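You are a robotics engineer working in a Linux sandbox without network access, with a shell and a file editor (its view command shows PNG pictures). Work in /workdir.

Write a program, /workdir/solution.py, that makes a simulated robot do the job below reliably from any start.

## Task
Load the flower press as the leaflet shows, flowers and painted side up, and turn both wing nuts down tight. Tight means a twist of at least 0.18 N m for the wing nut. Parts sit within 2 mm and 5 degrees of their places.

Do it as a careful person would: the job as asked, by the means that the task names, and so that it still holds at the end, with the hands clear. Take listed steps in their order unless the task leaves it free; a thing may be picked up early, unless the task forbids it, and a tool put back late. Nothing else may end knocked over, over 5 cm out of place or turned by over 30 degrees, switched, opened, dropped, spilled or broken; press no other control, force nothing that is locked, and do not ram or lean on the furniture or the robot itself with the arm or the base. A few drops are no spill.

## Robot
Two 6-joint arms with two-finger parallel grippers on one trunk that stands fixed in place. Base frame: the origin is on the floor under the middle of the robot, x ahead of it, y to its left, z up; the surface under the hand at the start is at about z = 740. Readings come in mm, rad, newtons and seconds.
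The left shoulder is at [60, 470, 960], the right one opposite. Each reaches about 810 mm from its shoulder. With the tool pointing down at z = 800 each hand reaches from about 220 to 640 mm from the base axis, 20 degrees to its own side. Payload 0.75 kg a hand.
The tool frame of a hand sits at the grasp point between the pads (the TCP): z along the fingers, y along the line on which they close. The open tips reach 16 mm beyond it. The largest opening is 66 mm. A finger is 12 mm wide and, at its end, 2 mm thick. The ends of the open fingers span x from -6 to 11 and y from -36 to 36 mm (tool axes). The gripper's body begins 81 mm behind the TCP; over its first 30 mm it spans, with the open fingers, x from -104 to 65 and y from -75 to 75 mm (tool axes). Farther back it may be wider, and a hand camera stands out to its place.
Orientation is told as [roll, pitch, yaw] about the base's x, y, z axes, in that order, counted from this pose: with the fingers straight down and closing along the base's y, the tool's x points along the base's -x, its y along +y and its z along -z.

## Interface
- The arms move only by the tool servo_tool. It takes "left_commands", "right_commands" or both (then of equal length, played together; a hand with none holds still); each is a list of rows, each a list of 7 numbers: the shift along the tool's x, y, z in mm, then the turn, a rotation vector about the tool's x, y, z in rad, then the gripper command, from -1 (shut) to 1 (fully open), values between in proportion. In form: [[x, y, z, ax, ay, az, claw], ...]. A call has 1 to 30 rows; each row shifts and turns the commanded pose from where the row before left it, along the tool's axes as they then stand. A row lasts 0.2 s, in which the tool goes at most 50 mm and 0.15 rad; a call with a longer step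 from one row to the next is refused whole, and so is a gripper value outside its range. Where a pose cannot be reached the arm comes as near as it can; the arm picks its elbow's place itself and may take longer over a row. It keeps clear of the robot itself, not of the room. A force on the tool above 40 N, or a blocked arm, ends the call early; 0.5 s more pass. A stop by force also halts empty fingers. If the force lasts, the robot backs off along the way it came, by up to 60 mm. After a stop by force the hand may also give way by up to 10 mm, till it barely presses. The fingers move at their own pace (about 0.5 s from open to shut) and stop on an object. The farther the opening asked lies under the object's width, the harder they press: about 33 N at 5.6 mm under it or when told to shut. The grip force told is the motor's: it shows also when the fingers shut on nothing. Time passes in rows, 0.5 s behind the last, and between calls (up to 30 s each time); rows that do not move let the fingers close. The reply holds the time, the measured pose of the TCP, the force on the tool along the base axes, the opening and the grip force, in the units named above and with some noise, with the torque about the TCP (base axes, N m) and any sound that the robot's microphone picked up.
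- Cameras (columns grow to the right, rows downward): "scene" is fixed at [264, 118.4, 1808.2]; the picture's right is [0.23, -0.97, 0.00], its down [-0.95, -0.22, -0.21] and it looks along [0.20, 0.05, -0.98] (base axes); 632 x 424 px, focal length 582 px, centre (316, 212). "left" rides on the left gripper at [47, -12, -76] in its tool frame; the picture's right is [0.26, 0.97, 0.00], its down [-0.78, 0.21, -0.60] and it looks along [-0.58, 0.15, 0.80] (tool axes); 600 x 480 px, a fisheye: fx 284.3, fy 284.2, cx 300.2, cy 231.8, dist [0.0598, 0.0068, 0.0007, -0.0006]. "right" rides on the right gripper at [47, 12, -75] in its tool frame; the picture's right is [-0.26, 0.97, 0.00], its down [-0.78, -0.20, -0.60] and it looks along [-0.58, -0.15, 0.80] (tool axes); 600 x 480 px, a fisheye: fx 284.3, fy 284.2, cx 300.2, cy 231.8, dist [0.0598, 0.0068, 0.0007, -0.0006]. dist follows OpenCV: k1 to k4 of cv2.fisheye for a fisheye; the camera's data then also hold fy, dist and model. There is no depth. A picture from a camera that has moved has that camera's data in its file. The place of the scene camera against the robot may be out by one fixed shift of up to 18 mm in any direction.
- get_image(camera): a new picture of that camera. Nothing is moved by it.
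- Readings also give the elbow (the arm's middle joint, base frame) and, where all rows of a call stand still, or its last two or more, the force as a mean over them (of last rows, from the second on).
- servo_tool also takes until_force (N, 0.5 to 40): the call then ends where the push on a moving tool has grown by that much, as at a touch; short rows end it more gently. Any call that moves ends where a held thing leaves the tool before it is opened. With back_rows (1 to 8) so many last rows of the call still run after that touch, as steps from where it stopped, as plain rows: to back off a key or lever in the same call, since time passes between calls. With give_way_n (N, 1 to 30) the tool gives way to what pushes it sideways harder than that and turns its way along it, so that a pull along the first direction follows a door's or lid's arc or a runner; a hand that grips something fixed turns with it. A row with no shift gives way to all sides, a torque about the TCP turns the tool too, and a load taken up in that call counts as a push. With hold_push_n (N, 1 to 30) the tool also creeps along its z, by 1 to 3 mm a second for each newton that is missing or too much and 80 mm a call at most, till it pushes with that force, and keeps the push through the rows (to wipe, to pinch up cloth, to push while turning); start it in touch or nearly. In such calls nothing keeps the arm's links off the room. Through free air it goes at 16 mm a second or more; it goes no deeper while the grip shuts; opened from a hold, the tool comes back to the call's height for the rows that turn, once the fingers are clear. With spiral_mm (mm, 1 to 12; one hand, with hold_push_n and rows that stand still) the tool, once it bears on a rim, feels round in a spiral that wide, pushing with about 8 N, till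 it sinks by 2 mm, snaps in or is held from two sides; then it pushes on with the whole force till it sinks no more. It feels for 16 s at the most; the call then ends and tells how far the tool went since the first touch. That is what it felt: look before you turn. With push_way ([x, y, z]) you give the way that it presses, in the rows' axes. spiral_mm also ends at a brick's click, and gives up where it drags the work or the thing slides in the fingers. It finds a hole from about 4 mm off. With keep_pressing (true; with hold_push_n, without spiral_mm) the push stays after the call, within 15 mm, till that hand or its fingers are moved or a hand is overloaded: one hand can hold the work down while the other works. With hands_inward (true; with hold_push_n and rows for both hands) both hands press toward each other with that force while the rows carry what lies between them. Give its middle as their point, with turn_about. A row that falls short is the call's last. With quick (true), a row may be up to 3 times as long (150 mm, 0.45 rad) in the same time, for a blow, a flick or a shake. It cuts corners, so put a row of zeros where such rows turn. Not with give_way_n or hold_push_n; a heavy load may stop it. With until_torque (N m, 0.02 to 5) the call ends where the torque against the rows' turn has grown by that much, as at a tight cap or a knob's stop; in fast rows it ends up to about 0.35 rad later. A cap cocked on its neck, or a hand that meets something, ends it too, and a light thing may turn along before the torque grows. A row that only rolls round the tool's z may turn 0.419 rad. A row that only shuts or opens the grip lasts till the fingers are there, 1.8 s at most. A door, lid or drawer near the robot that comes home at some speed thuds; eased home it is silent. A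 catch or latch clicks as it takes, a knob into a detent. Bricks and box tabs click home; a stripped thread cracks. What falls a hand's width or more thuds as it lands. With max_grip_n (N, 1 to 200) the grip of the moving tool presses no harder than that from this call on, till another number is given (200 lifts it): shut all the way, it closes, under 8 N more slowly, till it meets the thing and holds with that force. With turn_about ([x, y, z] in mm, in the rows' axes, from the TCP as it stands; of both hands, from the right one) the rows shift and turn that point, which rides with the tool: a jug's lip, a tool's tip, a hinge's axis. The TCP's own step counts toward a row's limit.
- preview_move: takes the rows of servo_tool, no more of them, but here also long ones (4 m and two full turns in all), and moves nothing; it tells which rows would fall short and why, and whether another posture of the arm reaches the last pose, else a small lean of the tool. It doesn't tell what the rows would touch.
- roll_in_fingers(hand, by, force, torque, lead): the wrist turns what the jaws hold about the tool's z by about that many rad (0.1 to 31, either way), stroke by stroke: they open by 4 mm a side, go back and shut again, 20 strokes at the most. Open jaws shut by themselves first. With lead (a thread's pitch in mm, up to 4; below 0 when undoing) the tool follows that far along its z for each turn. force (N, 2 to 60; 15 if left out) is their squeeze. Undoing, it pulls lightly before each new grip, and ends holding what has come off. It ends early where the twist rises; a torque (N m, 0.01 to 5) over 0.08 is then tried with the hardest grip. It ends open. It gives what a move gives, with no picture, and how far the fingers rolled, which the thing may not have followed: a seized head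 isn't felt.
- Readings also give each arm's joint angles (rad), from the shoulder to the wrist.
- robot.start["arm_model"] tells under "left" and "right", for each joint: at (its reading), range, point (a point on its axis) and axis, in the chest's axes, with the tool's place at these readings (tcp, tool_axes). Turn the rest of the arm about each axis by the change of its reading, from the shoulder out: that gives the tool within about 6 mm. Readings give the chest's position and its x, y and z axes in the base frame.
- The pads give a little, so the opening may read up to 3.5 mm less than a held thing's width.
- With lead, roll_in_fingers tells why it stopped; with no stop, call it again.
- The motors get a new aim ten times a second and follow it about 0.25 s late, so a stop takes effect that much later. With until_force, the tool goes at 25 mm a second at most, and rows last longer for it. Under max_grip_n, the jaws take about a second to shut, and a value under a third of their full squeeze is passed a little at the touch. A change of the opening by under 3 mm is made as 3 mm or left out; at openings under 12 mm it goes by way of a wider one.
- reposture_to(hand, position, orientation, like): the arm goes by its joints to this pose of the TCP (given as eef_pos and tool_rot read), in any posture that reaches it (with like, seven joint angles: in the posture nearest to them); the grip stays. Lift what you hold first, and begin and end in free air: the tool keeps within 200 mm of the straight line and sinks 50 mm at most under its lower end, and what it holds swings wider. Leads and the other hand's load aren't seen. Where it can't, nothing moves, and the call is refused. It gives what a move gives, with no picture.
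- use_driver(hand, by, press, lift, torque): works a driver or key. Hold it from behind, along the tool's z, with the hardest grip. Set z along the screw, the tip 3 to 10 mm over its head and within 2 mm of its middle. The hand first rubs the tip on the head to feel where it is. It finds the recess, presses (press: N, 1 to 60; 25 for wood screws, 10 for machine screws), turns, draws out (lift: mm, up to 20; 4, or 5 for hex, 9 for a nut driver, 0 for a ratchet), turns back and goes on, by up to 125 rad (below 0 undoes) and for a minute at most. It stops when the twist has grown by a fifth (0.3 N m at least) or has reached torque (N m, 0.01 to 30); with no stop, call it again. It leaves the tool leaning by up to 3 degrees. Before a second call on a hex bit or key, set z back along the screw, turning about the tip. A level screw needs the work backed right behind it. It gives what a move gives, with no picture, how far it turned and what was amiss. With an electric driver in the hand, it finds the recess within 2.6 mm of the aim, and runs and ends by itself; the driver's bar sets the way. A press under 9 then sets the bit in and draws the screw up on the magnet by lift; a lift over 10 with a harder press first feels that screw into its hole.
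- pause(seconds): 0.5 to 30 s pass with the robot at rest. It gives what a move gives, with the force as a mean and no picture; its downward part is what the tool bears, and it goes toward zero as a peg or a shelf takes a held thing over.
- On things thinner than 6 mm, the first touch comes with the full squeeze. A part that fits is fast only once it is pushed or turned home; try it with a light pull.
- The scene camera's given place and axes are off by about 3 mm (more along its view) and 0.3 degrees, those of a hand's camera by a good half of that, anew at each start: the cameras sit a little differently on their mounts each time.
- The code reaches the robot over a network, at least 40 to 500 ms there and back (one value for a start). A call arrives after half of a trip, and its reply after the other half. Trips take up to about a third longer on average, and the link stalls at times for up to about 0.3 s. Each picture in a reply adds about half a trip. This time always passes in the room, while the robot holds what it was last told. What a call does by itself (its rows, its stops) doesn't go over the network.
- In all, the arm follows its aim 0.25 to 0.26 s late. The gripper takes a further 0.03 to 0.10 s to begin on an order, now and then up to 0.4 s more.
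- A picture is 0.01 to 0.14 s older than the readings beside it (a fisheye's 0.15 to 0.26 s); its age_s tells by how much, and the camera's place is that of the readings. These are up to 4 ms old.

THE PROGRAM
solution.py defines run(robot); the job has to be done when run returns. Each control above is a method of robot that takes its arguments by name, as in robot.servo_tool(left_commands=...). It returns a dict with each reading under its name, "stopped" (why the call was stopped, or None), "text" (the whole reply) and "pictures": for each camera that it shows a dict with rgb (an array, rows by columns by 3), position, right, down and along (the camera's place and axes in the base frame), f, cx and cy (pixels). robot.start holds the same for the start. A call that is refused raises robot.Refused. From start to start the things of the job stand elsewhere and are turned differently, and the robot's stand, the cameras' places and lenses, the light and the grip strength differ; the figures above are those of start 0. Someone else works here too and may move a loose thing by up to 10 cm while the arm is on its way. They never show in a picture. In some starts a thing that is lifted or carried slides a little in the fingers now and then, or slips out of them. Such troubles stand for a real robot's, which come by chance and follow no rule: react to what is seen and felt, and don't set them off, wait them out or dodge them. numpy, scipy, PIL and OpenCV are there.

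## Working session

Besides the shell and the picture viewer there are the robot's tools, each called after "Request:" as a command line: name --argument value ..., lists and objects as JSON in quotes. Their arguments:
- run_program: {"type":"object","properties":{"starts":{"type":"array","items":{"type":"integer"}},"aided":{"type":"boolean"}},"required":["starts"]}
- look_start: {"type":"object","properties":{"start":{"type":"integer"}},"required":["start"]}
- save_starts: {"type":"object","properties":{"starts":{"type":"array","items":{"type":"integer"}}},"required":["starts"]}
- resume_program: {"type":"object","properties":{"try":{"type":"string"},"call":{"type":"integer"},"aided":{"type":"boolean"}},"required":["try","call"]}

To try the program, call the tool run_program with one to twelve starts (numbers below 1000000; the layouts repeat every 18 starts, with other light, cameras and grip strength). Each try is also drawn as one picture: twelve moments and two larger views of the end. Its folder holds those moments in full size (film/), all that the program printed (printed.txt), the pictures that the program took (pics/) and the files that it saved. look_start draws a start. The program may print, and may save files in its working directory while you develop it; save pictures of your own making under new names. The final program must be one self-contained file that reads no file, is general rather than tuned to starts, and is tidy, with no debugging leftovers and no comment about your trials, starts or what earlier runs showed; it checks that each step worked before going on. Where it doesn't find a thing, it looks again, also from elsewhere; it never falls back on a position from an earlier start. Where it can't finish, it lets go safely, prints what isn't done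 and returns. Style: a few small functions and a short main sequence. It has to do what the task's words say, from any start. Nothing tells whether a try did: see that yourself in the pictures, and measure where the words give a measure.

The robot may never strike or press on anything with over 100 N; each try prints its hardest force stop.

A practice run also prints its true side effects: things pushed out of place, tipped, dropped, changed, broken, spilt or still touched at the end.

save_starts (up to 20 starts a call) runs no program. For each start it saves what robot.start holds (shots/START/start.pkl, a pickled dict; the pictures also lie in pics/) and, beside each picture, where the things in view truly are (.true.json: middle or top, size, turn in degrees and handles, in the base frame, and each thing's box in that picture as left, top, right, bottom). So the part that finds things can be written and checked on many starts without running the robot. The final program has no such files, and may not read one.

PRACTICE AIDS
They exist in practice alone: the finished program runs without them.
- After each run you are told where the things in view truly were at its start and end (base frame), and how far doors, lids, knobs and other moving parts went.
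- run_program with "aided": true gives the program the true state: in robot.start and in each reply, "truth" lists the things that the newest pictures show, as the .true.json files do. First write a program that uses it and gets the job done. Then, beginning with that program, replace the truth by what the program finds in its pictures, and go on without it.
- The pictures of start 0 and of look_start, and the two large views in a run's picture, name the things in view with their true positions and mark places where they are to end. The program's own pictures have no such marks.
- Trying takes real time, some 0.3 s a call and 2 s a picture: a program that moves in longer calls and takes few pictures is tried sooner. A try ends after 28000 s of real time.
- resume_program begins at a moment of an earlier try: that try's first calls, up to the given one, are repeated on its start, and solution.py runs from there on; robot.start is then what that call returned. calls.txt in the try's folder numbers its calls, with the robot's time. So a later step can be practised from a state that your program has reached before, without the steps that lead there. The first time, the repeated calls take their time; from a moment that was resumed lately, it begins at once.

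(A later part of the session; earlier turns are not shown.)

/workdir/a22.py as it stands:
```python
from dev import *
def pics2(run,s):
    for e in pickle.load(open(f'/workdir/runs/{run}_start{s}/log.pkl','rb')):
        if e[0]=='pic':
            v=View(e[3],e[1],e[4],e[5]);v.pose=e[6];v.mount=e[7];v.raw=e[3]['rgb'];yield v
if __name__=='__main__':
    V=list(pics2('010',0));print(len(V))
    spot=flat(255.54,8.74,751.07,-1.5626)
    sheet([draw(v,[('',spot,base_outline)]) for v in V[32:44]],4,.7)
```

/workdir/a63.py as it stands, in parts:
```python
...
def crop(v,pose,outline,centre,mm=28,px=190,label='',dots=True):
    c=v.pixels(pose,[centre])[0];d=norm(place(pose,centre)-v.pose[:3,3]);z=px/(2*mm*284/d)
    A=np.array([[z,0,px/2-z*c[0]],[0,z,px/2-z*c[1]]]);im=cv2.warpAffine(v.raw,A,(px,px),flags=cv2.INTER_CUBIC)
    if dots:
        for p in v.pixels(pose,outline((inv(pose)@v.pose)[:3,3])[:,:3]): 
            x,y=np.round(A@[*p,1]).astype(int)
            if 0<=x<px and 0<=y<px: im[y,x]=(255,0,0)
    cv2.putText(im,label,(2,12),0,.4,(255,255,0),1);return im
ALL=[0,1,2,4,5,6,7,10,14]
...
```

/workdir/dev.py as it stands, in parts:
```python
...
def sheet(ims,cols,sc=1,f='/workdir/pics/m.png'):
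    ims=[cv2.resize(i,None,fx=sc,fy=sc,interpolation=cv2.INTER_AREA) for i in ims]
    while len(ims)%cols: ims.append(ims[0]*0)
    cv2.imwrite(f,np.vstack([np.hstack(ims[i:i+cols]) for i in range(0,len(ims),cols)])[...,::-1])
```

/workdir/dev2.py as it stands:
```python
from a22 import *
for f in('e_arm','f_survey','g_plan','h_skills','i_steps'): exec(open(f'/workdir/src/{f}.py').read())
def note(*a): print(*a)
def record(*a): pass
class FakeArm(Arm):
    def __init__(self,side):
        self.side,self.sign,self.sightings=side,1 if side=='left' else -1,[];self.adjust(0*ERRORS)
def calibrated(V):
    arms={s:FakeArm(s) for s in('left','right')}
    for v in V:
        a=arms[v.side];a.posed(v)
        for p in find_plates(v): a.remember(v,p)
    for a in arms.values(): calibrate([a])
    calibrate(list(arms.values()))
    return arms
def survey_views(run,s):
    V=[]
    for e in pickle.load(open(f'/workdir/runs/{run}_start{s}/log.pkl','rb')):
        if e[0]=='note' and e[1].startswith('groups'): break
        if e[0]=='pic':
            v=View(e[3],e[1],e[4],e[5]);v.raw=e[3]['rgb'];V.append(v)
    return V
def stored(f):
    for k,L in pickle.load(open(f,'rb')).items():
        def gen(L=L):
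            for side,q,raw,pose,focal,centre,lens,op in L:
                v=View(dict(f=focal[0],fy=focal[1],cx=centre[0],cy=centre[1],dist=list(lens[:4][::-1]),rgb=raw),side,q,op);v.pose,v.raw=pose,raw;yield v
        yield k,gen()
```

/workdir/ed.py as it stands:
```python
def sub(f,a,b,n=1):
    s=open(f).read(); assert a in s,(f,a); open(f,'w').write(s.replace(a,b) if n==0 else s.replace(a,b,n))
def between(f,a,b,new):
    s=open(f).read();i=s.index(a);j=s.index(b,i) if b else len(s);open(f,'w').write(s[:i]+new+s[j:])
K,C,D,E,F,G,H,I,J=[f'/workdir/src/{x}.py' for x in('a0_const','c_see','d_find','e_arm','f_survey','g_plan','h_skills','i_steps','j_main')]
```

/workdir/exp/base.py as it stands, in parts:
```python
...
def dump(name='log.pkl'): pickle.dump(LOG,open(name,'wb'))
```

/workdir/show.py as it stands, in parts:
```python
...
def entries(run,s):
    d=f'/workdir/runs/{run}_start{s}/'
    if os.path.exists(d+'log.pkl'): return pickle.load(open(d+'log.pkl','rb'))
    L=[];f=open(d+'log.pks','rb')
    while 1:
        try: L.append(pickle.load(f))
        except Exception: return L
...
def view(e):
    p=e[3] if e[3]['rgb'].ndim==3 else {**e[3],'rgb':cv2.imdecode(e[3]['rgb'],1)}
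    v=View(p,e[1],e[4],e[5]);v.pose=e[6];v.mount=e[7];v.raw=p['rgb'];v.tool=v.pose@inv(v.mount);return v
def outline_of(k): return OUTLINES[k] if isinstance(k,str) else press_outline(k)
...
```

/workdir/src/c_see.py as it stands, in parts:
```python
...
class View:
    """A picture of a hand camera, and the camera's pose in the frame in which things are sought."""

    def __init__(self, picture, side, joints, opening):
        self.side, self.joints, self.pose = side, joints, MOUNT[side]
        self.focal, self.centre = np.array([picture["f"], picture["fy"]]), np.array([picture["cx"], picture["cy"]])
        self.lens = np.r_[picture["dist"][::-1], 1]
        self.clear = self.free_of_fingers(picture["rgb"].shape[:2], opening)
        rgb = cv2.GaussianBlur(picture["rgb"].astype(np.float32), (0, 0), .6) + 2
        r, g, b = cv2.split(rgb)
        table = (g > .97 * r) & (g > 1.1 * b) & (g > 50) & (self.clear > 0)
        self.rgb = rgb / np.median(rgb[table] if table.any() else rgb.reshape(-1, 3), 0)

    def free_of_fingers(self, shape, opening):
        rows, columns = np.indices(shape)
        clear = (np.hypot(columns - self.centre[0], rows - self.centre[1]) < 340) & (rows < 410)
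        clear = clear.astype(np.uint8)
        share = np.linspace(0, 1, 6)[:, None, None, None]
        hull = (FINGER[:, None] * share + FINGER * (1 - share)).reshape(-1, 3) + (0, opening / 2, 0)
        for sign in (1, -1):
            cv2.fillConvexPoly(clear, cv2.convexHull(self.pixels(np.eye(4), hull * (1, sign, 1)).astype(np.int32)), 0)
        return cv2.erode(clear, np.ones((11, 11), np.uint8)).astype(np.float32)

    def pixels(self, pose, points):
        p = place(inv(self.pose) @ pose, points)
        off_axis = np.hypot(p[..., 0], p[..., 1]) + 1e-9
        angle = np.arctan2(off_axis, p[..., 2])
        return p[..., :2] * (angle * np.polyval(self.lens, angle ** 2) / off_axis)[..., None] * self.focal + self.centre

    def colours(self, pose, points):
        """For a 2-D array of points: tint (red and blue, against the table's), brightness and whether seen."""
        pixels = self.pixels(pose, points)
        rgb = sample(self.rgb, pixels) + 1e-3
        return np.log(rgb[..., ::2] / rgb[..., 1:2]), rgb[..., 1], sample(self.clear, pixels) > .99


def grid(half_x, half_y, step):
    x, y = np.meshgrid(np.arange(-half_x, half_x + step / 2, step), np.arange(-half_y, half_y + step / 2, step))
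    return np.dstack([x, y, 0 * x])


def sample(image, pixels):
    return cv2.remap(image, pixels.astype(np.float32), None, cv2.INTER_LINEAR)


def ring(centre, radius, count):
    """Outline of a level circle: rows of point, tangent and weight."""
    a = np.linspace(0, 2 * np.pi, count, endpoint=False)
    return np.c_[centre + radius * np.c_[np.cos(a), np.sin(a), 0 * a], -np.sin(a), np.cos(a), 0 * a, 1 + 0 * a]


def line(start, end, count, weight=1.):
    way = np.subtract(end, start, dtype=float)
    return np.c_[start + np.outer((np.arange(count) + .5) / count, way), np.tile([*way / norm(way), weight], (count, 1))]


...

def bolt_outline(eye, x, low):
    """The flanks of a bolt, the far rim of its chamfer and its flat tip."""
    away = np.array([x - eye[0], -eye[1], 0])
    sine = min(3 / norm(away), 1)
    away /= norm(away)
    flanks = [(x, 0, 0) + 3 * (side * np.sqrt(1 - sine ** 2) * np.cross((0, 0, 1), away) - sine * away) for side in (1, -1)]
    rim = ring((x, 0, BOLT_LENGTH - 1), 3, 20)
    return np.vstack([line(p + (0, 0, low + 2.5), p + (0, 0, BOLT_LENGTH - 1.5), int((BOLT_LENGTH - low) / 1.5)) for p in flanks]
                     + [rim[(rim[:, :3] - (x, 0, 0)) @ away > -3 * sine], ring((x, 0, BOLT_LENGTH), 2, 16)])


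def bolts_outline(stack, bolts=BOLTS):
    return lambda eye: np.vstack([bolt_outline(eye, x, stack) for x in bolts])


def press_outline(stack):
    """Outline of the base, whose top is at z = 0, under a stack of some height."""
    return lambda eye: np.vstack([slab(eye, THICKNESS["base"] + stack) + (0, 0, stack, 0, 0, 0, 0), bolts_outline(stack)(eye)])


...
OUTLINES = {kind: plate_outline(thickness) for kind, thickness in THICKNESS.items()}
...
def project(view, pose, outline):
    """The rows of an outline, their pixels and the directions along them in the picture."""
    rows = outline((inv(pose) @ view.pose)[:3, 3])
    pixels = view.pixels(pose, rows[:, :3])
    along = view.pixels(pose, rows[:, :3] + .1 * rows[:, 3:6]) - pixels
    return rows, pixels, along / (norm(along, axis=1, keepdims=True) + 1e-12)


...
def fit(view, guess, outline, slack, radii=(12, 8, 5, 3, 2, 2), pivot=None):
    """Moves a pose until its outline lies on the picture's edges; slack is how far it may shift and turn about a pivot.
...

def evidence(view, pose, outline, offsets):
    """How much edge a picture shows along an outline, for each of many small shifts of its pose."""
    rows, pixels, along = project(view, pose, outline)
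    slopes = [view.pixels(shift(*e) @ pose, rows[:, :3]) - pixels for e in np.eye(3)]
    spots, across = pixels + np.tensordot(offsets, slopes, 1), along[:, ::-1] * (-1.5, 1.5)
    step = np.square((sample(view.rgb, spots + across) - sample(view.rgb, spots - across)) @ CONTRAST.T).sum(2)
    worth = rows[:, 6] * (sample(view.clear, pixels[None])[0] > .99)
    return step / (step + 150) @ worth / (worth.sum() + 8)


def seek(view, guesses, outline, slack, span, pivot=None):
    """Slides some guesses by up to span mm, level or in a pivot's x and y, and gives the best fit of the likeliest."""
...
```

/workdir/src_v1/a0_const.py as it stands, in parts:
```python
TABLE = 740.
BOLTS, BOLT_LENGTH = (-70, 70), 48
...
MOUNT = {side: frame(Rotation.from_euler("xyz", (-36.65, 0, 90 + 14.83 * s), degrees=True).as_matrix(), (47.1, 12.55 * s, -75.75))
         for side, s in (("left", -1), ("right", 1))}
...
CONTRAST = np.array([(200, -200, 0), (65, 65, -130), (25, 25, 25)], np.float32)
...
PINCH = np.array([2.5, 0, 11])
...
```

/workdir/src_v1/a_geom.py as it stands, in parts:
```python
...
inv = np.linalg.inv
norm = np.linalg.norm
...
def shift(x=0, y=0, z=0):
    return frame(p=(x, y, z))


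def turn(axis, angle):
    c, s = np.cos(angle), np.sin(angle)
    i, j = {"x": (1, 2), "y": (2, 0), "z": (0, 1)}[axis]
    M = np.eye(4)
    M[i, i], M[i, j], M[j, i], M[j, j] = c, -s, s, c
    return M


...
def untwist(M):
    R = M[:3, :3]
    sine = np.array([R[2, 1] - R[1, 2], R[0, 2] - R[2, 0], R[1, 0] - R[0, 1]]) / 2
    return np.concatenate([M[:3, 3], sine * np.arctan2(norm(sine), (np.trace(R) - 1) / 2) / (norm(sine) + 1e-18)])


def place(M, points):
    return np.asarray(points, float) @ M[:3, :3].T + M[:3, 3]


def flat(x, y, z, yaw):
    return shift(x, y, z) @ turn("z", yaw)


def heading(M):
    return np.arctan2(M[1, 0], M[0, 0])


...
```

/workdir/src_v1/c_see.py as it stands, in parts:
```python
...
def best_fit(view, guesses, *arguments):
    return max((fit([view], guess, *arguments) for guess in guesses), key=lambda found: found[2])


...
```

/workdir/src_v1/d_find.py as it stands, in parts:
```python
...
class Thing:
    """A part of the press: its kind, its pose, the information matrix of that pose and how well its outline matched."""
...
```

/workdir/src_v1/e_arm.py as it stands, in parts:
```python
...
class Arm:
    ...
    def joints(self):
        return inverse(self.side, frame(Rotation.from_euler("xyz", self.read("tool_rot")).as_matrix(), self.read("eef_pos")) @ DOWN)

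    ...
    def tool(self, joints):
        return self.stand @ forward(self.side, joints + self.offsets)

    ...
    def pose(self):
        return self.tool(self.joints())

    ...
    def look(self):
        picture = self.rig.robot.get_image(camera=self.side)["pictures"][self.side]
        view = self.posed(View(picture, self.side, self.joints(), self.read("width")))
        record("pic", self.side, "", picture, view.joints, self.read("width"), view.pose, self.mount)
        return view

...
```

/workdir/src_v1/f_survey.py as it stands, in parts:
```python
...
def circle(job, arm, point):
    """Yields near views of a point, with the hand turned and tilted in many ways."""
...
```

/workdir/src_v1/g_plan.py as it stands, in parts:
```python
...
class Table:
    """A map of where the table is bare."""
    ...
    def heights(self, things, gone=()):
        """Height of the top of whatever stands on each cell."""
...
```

View /workdir/pics/m.png

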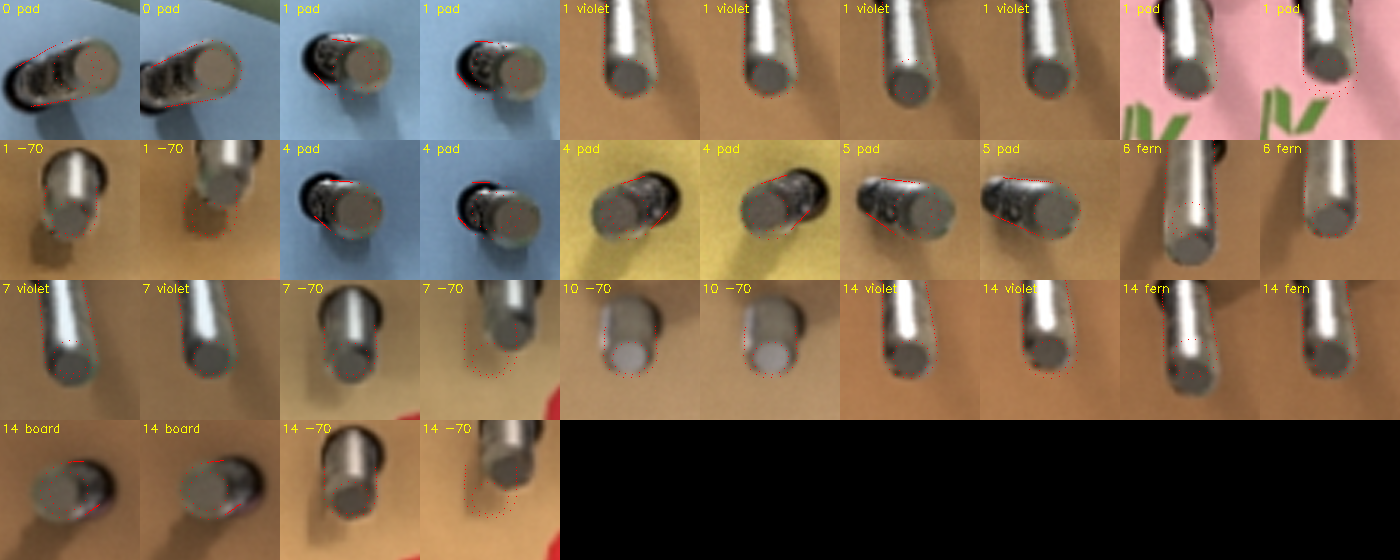

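```bash
cd /workdir && cat > a76.py <<'EOF'
from a63 import *
ims=[]
for s in (1,7,14,5):
    L=entries('026',s)
    for i,e in enumerate(L):
        if e[0]=='truth': T=e[1]
        if e[0]=='pic': pic=e
        if e[0]=='fit' and not isinstance(e[1],str): reh=(pic,e)
        if e[0]=='fit': f=e
        if e[0]=='note' and e[1].startswith('SUNK') and min(eval(e[1][e[1].index('['):e[1].index(']')+1].replace('[ ','[').replace('  ',' ').replace(' ]',']').replace(' ',',').replace(',,',',')))<2.5 and reh:
            print(s,e[1][:26],[(t['centre'],t['yaw']) for t in T if t['centre'][0]<300 and (t['centre'][2]>790 or 'base' in t['name'])],(inv(reh[1][2])@f[2])[:3,3].round(1))
            v0,v=view(reh[0]),view(pic);P=reh[1][2]
            for b in sorted(BOLTS,key=lambda b:norm(place(P,(b,0,48))-v.pose[:3,3])):
                ims.append(crop(v0,P,bolts_outline(reh[1][1]),(b,0,46),8,230,f'{s}'));ims.append(crop(v,P,bolts_outline(44),(b,0,48),8,230,f'{s}'))
            reh=None
sheet(ims,4)
EOF
python a76.py
```

```text
1 SUNK violet [ 5.5  -0.73]  [([277.0, 0.0, 771.0], -90.0), ([276.0, 1.0, 800.0], -91.0)] [ 1.9  0.5 48.1]
1 SUNK violet [0.88 0.37] [- [([277.0, 1.0, 771.0], -90.0), ([276.0, 2.0, 803.0], -90.0)] [ 0.  -0.  49.9]
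7 SUNK violet [0.59 0.51] [1 [([261.0, 3.0, 771.0], 91.0), ([260.0, 4.0, 803.0], -88.0)] [-0.9  0.1 49.9]
7 SUNK violet [0.84 0.69] [- [([261.0, 3.0, 771.0], 92.0), ([260.0, 4.0, 803.0], -88.0)] [ 0.7  0.7 49.7]
14 SUNK fern [-0.69 -0.1 ] [0 [([271.0, -3.0, 771.0], -90.0), ([270.0, -1.0, 804.0], -90.0)] [ 0.2  0.  50.9]
5 SUNK pad [-2.36 -0.43] [-3 [([280.0, -1.0, 771.0], 90.0), ([279.0, -2.0, 803.0], -90.0)] [-0.7 -0.6 52.9]<string>:58: RuntimeWarning: invalid value encountered in divide
```

View /workdir/pics/m.png

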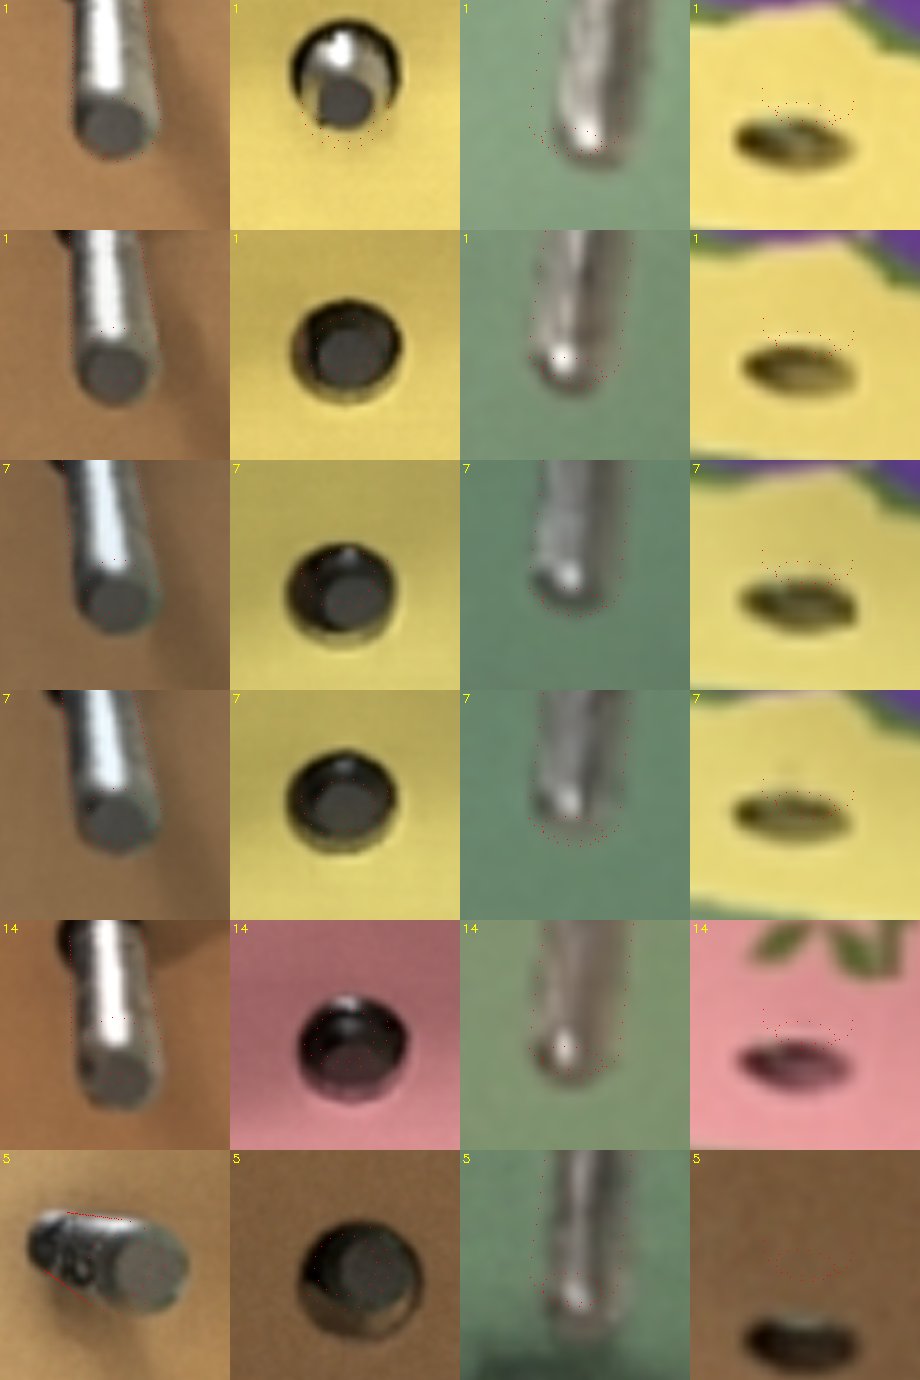

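```bash
cd /workdir && cat > a77.py <<'EOF'
from a63 import *
import re,copy,os
def data():
  if os.path.exists('reh.pkl'): return pickle.load(open('reh.pkl','rb'))
  D=[]
  for s in ALL:
    L=entries('026',s)
    for i,e in enumerate(L):
        if e[0]=='pic': pic=e
        if e[0]=='note' and e[1].startswith('STEP'): st=e[1].split()
        if e[0]=='fit' and not isinstance(e[1],str) and next((x[1] for x in L[i:] if x[0]=='note'),'').startswith('refit'):
            nxt=next((x[1] for x in L[i:] if x[0]=='note' and x[1].startswith(('SUNK','STEP'))),'')
            D.append((s,st[2],pic,e[1],BOLTS if st[1]=='add_layer' else [int(st[2])],e[2],nxt))
  pickle.dump(D,open('reh.pkl','wb'));return D
def chroma(v,k=1):
    w=copy.copy(v);w.rgb=v.rgb/(v.rgb.mean(2,keepdims=True)+.05)**k;return w
def new(v,guess,stack,bolts):
    pose,_,m=seek(v,[guess@turn('z',a) for a in(-.02,0,.02)],press_outline(stack),(5,5,1.5,.003,.003,.05),6)
    fine,_,metal=seek(chroma(v,K),[pose],bolts_outline(stack,bolts),(.5,.5,.1,.001,.001,.007*len(bolts)-.006),3.5)
    return pose,m,fine,metal
def big(v,p,ol,c,label):
    im=crop(v,p,None,c,7,116,label,False);z=116/(14*284/norm(place(p,c)-v.pose[:3,3]));c0=v.pixels(p,[c])[0]
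    for u in v.pixels(p,ol((inv(p)@v.pose)[:3,3])[:,:3]): cv2.circle(im,tuple(np.round(((u-c0)*z+58)*16).astype(int)),12,(255,0,0),-1,cv2.LINE_AA,4)
    return im
if __name__=='__main__':
  K=float(sys.argv[1]);ims=[];rng=np.random.default_rng(0);R=[]
  for s,kind,pic,stack,bolts,old,nxt in data():
    v=view(pic)
    pose,m,fine,metal=new(v,flat(*old[:2,3]+rng.uniform(-3,3,2),754,heading(old)),stack,bolts)
    d=place(inv(old)@fine,[(b,0,48) for b in bolts])-[(b,0,48) for b in bolts]
    R.append((m,metal,abs(d[:,:2]).max()))
    if abs(d[:,:2]).max()>.7:
        for p in(old,fine):
            for b in sorted(list(bolts)*(3-len(bolts)),key=lambda b:norm(place(old,(b,0,48))-v.pose[:3,3])): ims.append(big(v,p,bolts_outline(stack,bolts),(b,0,47),f'{s} {kind}'+('!' if re.search(r'(\[| )(-|0\.)',nxt[:24]) else '')))
  print(len(R),len(ims)//4,np.percentile(R,[0,10,50,90],0));sheet(ims[:96],12)
EOF
python a77.py 1
```

```text
90 25 [[0.55 0.38 0.03]
 [0.64 0.46 0.14]
 [0.75 0.65 0.39]
 [0.83 0.76 1.44]]
```

View /workdir/pics/m.png

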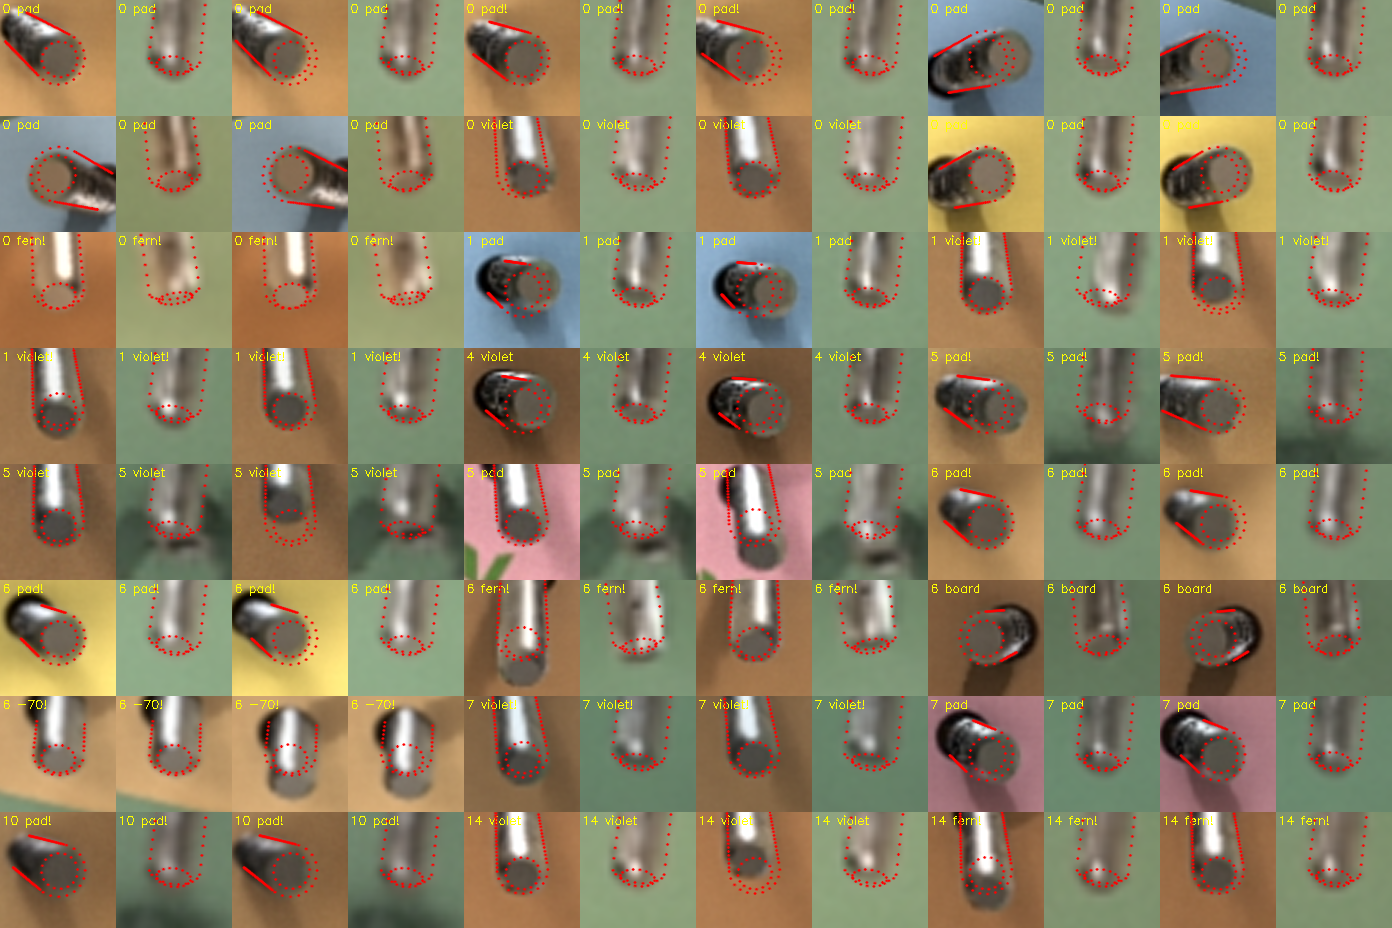

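```bash
cd /workdir && python - <<'EOF'
from ed import *
between(C,'def bolt_outline(','def bolts_outline','''def bolt_outline(eye, x, low):
    """The silhouette of a bolt, anticlockwise: its flanks and the far rim of its chamfered tip."""
    away = np.array([x - eye[0], -eye[1], 0])
    sine, slant = min(3 / norm(away), 1), norm(away) / (eye[2] - BOLT_LENGTH)
    away /= norm(away)
    left, right = ((x, 0, 0) + 3 * (side * np.sqrt(1 - sine ** 2) * np.cross((0, 0, 1), away) - sine * away) for side in (1, -1))
    rim = ring((x, 0, BOLT_LENGTH - 1), 3, 40)
    outward = (rim[:, :3] - (x, 0, 0)) @ away / 3
    rim[outward * slant > 1, :3] = ring((x, 0, BOLT_LENGTH), 2, 40)[outward * slant > 1, :3]
    foot, top = (0, 0, max(low + 2.5, BOLT_LENGTH - 20)), (0, 0, BOLT_LENGTH - 1.5)
    return np.vstack([line(right + foot, right + top, 12, min(slant, 1)), rim[outward > -sine], line(left + top, left + foot, 12, min(slant, 1))])


''')
between(C,'def evidence(',None,'''def any_edge(view, spots, across):
    step = np.square((sample(view.rgb, spots + 1.5 * across) - sample(view.rgb, spots - 1.5 * across)) @ CONTRAST.T).sum(2)
    return step / (step + 150)


def outer_edge(view, spots, across):
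    """Whether the ground's tint ends just here, as it does at no shadow and at no glint."""
    ground, outer, inner = (tint_of(sample(view.rgb, spots + k * across)) for k in (12, 2, -2))
    return np.exp(-np.square(norm(outer - ground, axis=2) / .15)) - np.exp(-np.square(norm(inner - ground, axis=2) / .15))


def evidence(view, pose, outline, offsets, judge):
    """How much edge a picture shows along an outline, for each of many small shifts of its pose."""
    rows, pixels, along = project(view, pose, outline)
    slopes = [view.pixels(shift(*e) @ pose, rows[:, :3]) - pixels for e in np.eye(3)]
    worth = rows[:, 6] * (sample(view.clear, pixels[None])[0] > .99)
    return judge(view, pixels + np.tensordot(offsets, slopes, 1), along[:, ::-1] * (-1, 1)) @ worth / (worth.sum() + 8)


def seek(view, guesses, outline, slack, span, pivot=None, judge=any_edge, tries=8):
    """Slides some guesses by up to span mm, level or in a pivot's x and y, and gives the best fit of the likeliest."""
    step = min(norm(guesses[0][:3, 3] - view.pose[:3, 3]) / 150, span / 6)
    offsets = grid(span, span, step).reshape(-1, 3) @ (np.eye(3) if pivot is None else pivot[:3, :3].T)
    scores = np.array([evidence(view, guess, outline, offsets, judge) for guess in guesses])
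    fits = []
    for _ in range(tries):
        which, where = np.unravel_index(scores.argmax(), scores.shape)
        scores[which, norm(offsets - offsets[where], axis=1) < 2.1 * step] = 0
        start = shift(*offsets[where]) @ guesses[which]
        fits.append(fit(view, start, outline, slack, (3, 2, 2), shift(*start[:3, 3]) if pivot is None else pivot))
    return max(fits, key=lambda found: found[2])
''')
sub(C,'''        rgb = sample(self.rgb, pixels) + 1e-3
        return np.log(rgb[..., ::2] / rgb[..., 1:2]), rgb[..., 1], sample(self.clear, pixels) > .99
''','''        rgb = sample(self.rgb, pixels)
        return tint_of(rgb), rgb[..., 1], sample(self.clear, pixels) > .99


def tint_of(rgb):
    return np.log((rgb[..., ::2] + 1e-3) / (rgb[..., 1:2] + 1e-3))
''')
sub('a77.py',"seek(chroma(v,K),[pose],bolts_outline(stack,bolts),(.5,.5,.1,.001,.001,.007*len(bolts)-.006),3.5)","seek(v,[pose@turn('z',a) for a in np.arange(-2,3)*.006*(len(bolts)-1)],bolts_outline(stack,bolts),(.5,.5,.1,.001,.001,.007*len(bolts)-.006),3.5,None,outer_edge,1)")
EOF
python a77.py 1
```

```text
90 16 [[0.57 0.52 0.02]
 [0.68 0.65 0.05]
 [0.79 0.74 0.23]
 [0.9  0.85 1.01]]
```

View /workdir/pics/m.png

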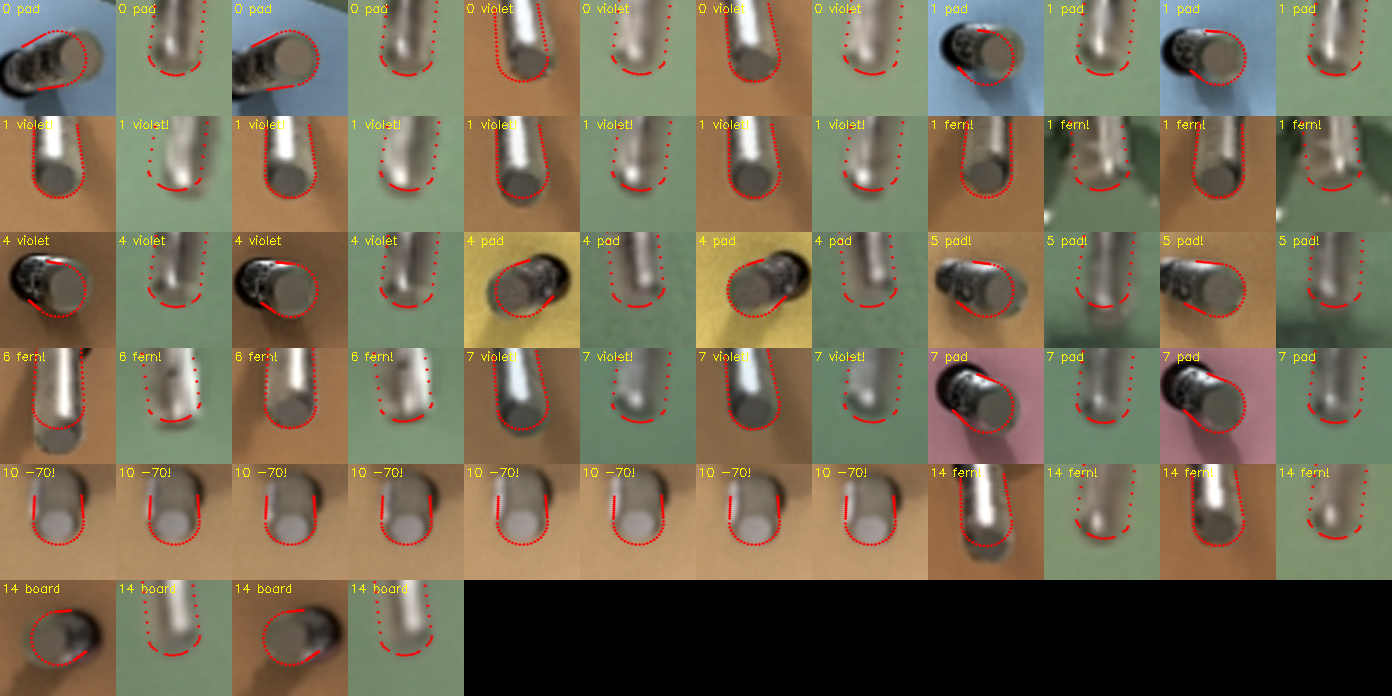

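```bash
cd /workdir && python - <<'EOF'
from ed import *
sub(C,'''    def __init__(self, picture, side, joints, opening):
        self.side, self.joints, self.pose = side, joints, MOUNT[side]''','''    def __init__(self, picture, mount, joints, opening):
        self.joints, self.pose = joints, mount''')
sub(C,"np.ones((11, 11), np.uint8)).astype","np.ones((7, 7), np.uint8)).astype")
sub(E,"View(picture, self.side, self.joints()","View(picture, self.mount, self.joints()")
sub('show.py',"v=View(p,e[1],e[4],e[5]);","v=View(p,e[7],e[4],e[5]);v.side=e[1];")
sub('dev2.py',"rgb=raw),side,q,op);","rgb=raw),MOUNT[side],q,op);v.side=side;")
sub(D,"fit([view], ","fit(view, ",0)
EOF
cat > a78.py <<'EOF'
# in-hand fits
from a63 import *
import re
def in_hand_fit(v,kind,held):
    pivot=v.tool@shift(*PINCH);rel=inv(shift(*PINCH))@held
    if kind=='nut': G=[pivot@turn('y',t)@rel@turn('z',r) for t in np.arange(-.6,.61,.15) for r in(-.3,0,.3)];sl=(2,1,SZ,.02,.1,.02)
    elif kind=='washer': G=[pivot@turn('y',t)@rel for t in (0,)];sl=(2,1,SZ,.01,ST,.01)
    return seek(v,G,OUTLINES[kind],sl,4,pivot)
kind=sys.argv[1];SZ=float(sys.argv[2]);ST=float(sys.argv[3]);ims=[];R=[]
for s,e,f,n,T in fits('026',ALL,'in hand '+kind):
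    v=view(e);old=f[2];p,_,m=in_hand_fit(v,kind,inv(v.tool)@old)
    h=inv(v.tool)@p;d=inv(v.tool)@p@inv(old)@v.tool;c=place(h,(0,0,12 if kind=='nut' else 0));R.append((s,*c,untwist(d)[4],m))
    ims.append(crop(v,p,OUTLINES[kind],(0,0,9 if kind=='nut' else 0),24 if kind=='nut' else 14,150,f'{s} {m:.2f} {c[0]:.1f} {c[2]:.1f} {untwist(d)[4]:.2f}'))
print(np.percentile(R,[0,10,50,90,100],0));sheet(ims[:54],9)
EOF
python a78.py nut 2 0
```

```text
[[ 0.   -0.62 -0.35 10.04 -0.75  0.29]
 [ 0.9   0.36 -0.2  10.54 -0.16  0.47]
 [ 4.5   2.65  0.28 12.    0.    0.67]
 [10.4   5.17  7.32 13.48  0.03  0.77]
 [14.    6.36  8.74 15.87  0.11  0.81]]
```

View /workdir/pics/m.png

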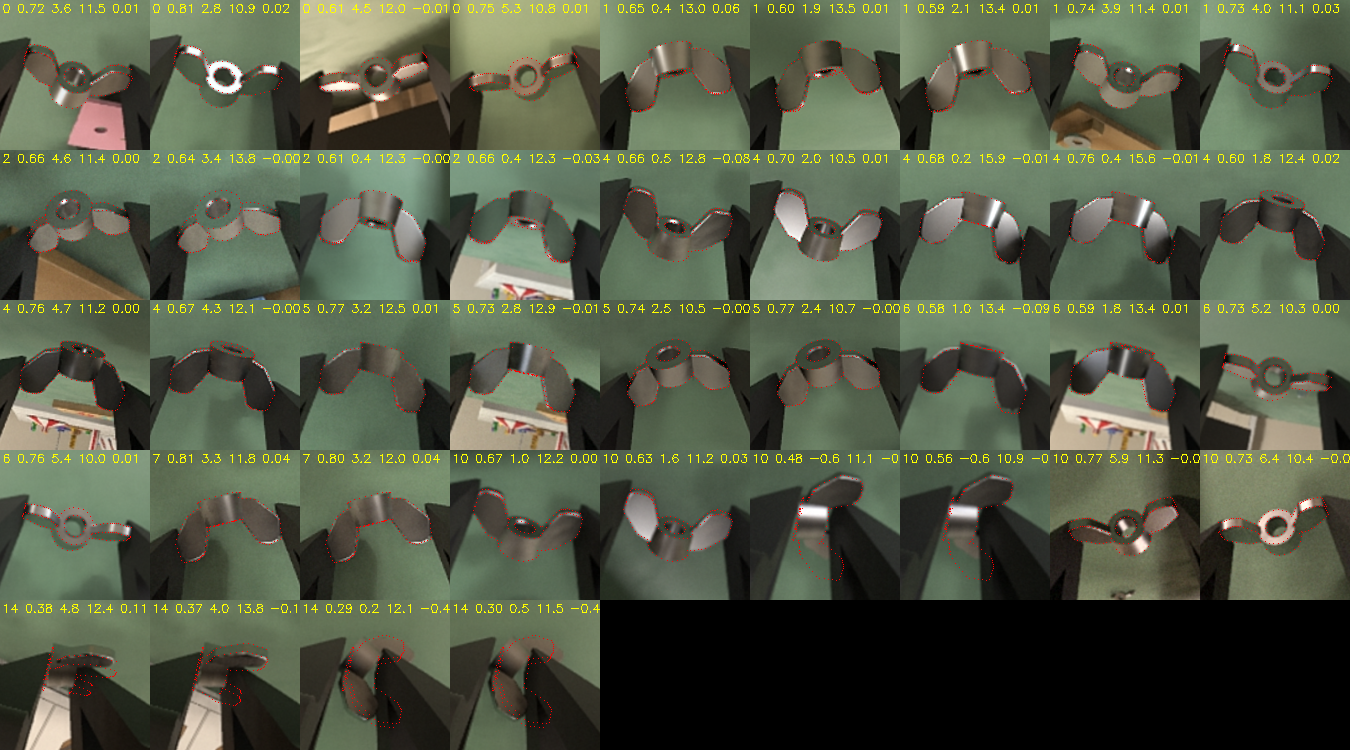

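```bash
cd /workdir && python a78.py washer 2 .02
```

```text
[[ 0.    0.46 -0.78  8.66 -0.01  0.42]
 [ 0.    0.95 -0.26 10.09 -0.    0.53]
 [ 6.    2.29  0.13 11.23 -0.    0.66]
 [10.8   3.63  0.41 12.39  0.01  0.77]
 [14.    4.64  0.97 13.    0.01  0.81]]
```

View /workdir/pics/m.png

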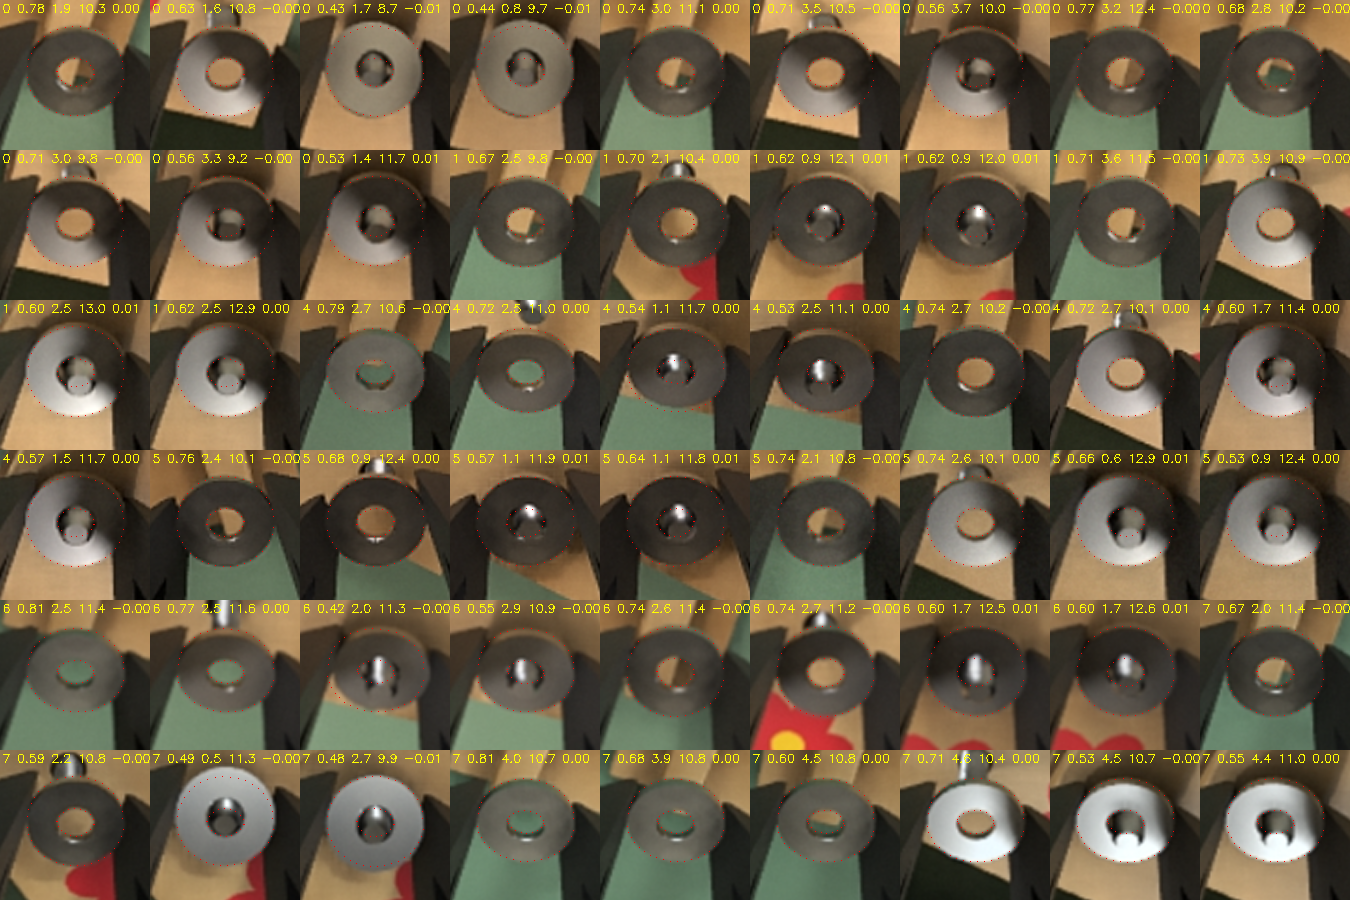

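```bash
cd /workdir && for s in 0 7; do awk '/STEP add_washer/,/STEP start_nut/' runs/026_start$s/notes.txt | grep -v "^groups\|^refit\|^at grasp\|^plan" | sed 's/np.float64//g; s/array//g; s/  */ /g' | cut -c1-110 | head -22; done; cat > a79.py <<'EOF'
from show import *
for s in (0,7):
    last=None
    for e in entries('026',s):
        if e[0]=='truth':
            w=[(t['centre'],t['tilt']) for t in e[1] if t['name']=='washer' and t['centre'][2]>785]
            if w and w!=last: print(s,e[2],w);last=w
EOF
python a79.py | cut -c1-100 | head -40
```

```text
STEP add_washer -70 t 1432.5 call 697
press [-0.78 1.22 0.25 0.57 -0.01 8.63] [ 0.13 -0.81 -0.02 0.14 -0.11 -0.36] 0.69 0.52
press [ 0.65 -0.67 1.89 2.35 1.69 -1.73] [ 0.6 -0.17 -0.01 0.03 0.04 0.05] 0.64 0.71
in hand washer [-0.28 0.71 0. -0.6 1. 0.01] 0.75 17.3 [ 1.76 -0.1 10.62]
in hand washer [-0.67 -0.05 -0.01 0.98 -3.3 -0.01] 0.42 17.3 [ 1.05 -0.16 10.61]
lined up 3 [0.22 0.02] [2.7]
in hand washer [ 0.53 -0.01 -0.01 -1.18 -5.89 -0.03] 0.35 17.3 [ 1.52 -0.16 10.61]
SUNK washer [5.03] [-1.0, 1.1, 0.2]
in hand washer [-0.03 0.02 -0.01 -1.55 -5.15 -0.03] 0.4 17.3 [ 1.43 -0.11 10.61]
press [-0.85 1.34 0.39 0.37 0.93 1.96] [ 0.42 -0.18 -0. 0.03 0.05 0.05] 0.67 0.29
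STEP add_washer 70 t 1511.3 call 738
press [-0.63 0.08 0.08 0.23 -0.32 -0.18] [ 0.02 -0.54 0. 0.09 -0.02 -4.12] 0.64 0.35
press [-0.08 -0.23 0.8 -0.04 -0.5 3.1 ] [ 0.69 -0.26 -0.01 0.05 0.2 -0.07] 0.6 0.53
in hand washer [ 0.08 -0.65 -0.01 0.06 -3.5 -0. ] 0.73 17.3 [ 3.09 -0.01 11.1 ]
in hand washer [ 0.07 -0.05 -0.01 0.49 -2.61 0. ] 0.66 16.3 [ 3.13 -0.07 11.09]
lined up 5 [0.16 0.29] [5.6]
in hand washer [-0.44 0.78 0. 0.5 2.26 0.01] 0.32 16.2 [ 2.72 0.7 11.09]
TROUBLE the washer is not in the fingers
in hand washer [ 0.61 -0.12 0.03 -1.02 5.4 -0. ] 0.69 16.2 [ 3.8 -0.18 11.11]
set down [ 1.65 -0.09 1.09 0.65 -0.76 -2.94]
STEP add_washer 70 t 1600.3 call 783
press [-0.42 0.16 0.34 0.14 -0.4 3.39] [-0.09 -0.31 0.01 0.05 -0.02 -4.6 ] 0.62 0.33
STEP add_washer -70 t 1626.1 call 798
press [-0.28 -0.35 0.39 0.73 0.66 3.1 ] [ 0.06 -0.53 -0.01 0.1 -0.08 -3.84] 0.74 0.59
press [0.22 0.23 0.18 0.78 0.8 4.11] [ 0.01 -0.28 0. 0.05 0.03 0.08] 0.65 0.38
in hand washer [ 0.12 -0.79 -0.01 -0.56 -4.15 0.01] 0.63 17.2 [ 2.08 0.11 11.17]
in hand washer [-0.03 -0.09 -0.01 0.02 -3.36 0.01] 0.56 17.2 [ 2.01 0.02 11.17]
lined up 3 [-0.24 0.25] [9.34]
in hand washer [ 0.33 -0. -0.01 -1.1 -6.08 0.01] 0.41 17.2 [ 2.27 0.03 11.17]
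SUNK washer [4.08] [5.3, -11.4, 1.0]
in hand washer [ 0.09 0.08 -0.01 -1.21 -5.07 0. ] 0.37 17.2 [ 2.31 0.12 11.17]
press [-0.03 0.91 0.46 0.21 -0.83 -1.74] [ 0.05 -0.14 0. 0.02 0.03 0.04] 0.81 0.54
STEP add_washer 70 t 1689.9 call 834
press [ 0.04 0.15 0.31 0.47 0.59 -1.41] [-0.08 -0.55 -0.01 0.1 -0.11 -3.78] 0.72 0.52
press [ 0.28 0.02 0.06 -0.21 0.39 0.12] [ 0.05 -0.08 -0. 0.01 0.02 -0.02] 0.76 0.75
in hand washer [ 1.13 -0.48 -0.18 -0.91 -0.77 0.16] 0.17 17.2 [ 2.81 0.03 10.98]
TROUBLE the washer is not in the fingers
in hand washer [ 1.19 -0.48 -0.19 -1.1 -2.39 0.2 ] 0.22 17.2 [ 2.85 0.03 10.97]
STEP add_washer 70 t 1738.7 call 860
press [-0.58 -0.08 0.17 0.22 0.18 -2.44] [-0.15 -0.42 -0.01 0.07 -0.1 -2.29] 0.7 0.45
press [-0.19 -0.18 0.26 0.25 -0.21 3.42] [ 0.05 -0.1 -0. 0.01 0.04 -0.03] 0.78 0.73
in hand washer [ 0.96 -0.62 -0.15 -3.61 -1.46 0.62] 0.63 17.2 [ 4.44 -0.04 10.87]
in hand washer [ 0.06 -0.07 -0.03 -0.77 -6.44 0.16] 0.7 17.2 [ 4.42 -0.11 10.87]
lined up 3 [-0.32 -0.23] [3.64]
0 725 [([257.0, -73.0, 818.0], 0)]
0 731 [([259.0, -74.0, 807.0], 1)]
0 733 [([258.0, -73.0, 801.0], 43)]
0 735 [([258.0, -73.0, 800.0], 45)]
0 738 [([258.0, -73.0, 800.0], 44)]
0 762 [([258.0, 68.0, 816.0], 0), ([258.0, -73.0, 800.0], 44)]
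0 770 [([259.0, 65.0, 809.0], 1), ([258.0, -73.0, 800.0], 44)]
0 772 [([256.0, 69.0, 798.0], 1), ([258.0, -72.0, 800.0], 44)]
0 777 [([258.0, -71.0, 800.0], 43)]
0 895 [([440.0, 199.0, 786.0], 0)]
0 900 [([257.0, 69.0, 816.0], 0), ([258.0, -71.0, 800.0], 43)]
0 904 [([257.0, 67.0, 808.0], 1), ([258.0, -71.0, 800.0], 43)]
0 906 [([255.0, 70.0, 798.0], 1), ([258.0, -70.0, 800.0], 43)]
0 908 [([255.0, 70.0, 797.0], 2), ([258.0, -70.0, 800.0], 43)]
0 911 [([255.0, 70.0, 791.0], 0), ([258.0, -70.0, 800.0], 43)]
0 917 [([255.0, 70.0, 791.0], 0)]
0 931 [([255.0, 70.0, 791.0], 0), ([258.0, -70.0, 800.0], 43)]
0 937 [([255.0, 70.0, 791.0], 0)]
0 955 [([255.0, 70.0, 791.0], 0), ([258.0, -70.0, 800.0], 43)]
0 1003 [([255.0, 70.0, 791.0], 0)]
0 1008 [([255.0, 70.0, 791.0], 0), ([258.0, -70.0, 800.0], 43)]
0 1010 [([255.0, 70.0, 791.0], 0)]
0 1024 [([255.0, 70.0, 791.0], 0), ([258.0, -70.0, 800.0], 43)]
0 1030 [([255.0, 70.0, 791.0], 0)]
0 1048 [([255.0, 70.0, 791.0], 0), ([258.0, -70.0, 800.0], 43)]
0 1096 [([255.0, 70.0, 791.0], 0)]
0 1101 [([255.0, 70.0, 791.0], 0), ([258.0, -70.0, 800.0], 43)]
0 1103 [([255.0, 70.0, 791.0], 0)]
0 1117 [([255.0, 70.0, 791.0], 0), ([258.0, -70.0, 800.0], 43)]
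0 1123 [([255.0, 70.0, 791.0], 0)]
0 1141 [([255.0, 70.0, 791.0], 0), ([258.0, -70.0, 800.0], 43)]
0 1189 [([255.0, 70.0, 791.0], 0)]
0 1194 [([255.0, 70.0, 791.0], 0), ([258.0, -70.0, 800.0], 43)]
0 1196 [([255.0, 70.0, 791.0], 0)]
0 1210 [([255.0, 70.0, 791.0], 0), ([258.0, -70.0, 800.0], 43)]
0 1216 [([255.0, 70.0, 791.0], 0)]
7 822 [([259.0, -69.0, 811.0], 1)]
7 827 [([259.0, -74.0, 812.0], 1)]
7 829 [([259.0, -71.0, 799.0], 23)]
7 831 [([259.0, -71.0, 798.0], 22)]
```

```bash
cd /workdir && cat > a80.py <<'EOF'
from show import *
import glob
ims=[]
for s in (9,0,7,1):
    f=sorted(glob.glob(f'runs/026_start{s}/state_*.pkl'),key=lambda f:int(f.split('_')[-1][:-4]))[1]
    st=pickle.load(open(f,'rb'));t=Table();t.bare=st['bare'];h=t.heights([Thing(*x) for x in st['things']])
    im=np.dstack([t.bare*120,t.bare*120+(h<=TABLE)*100,t.bare*120]).astype(np.uint8)[160:480,:160]
    im=cv2.resize(im,None,fx=2,fy=2,interpolation=cv2.INTER_NEAREST);im[:,int((257-27-150)/1.25)]=(255,0,0);im[:,int((300-150)/1.25)]=(0,0,255);ims.append(im)
sheet(ims,4)
EOF
python a80.py
```

```text
(no output)
```

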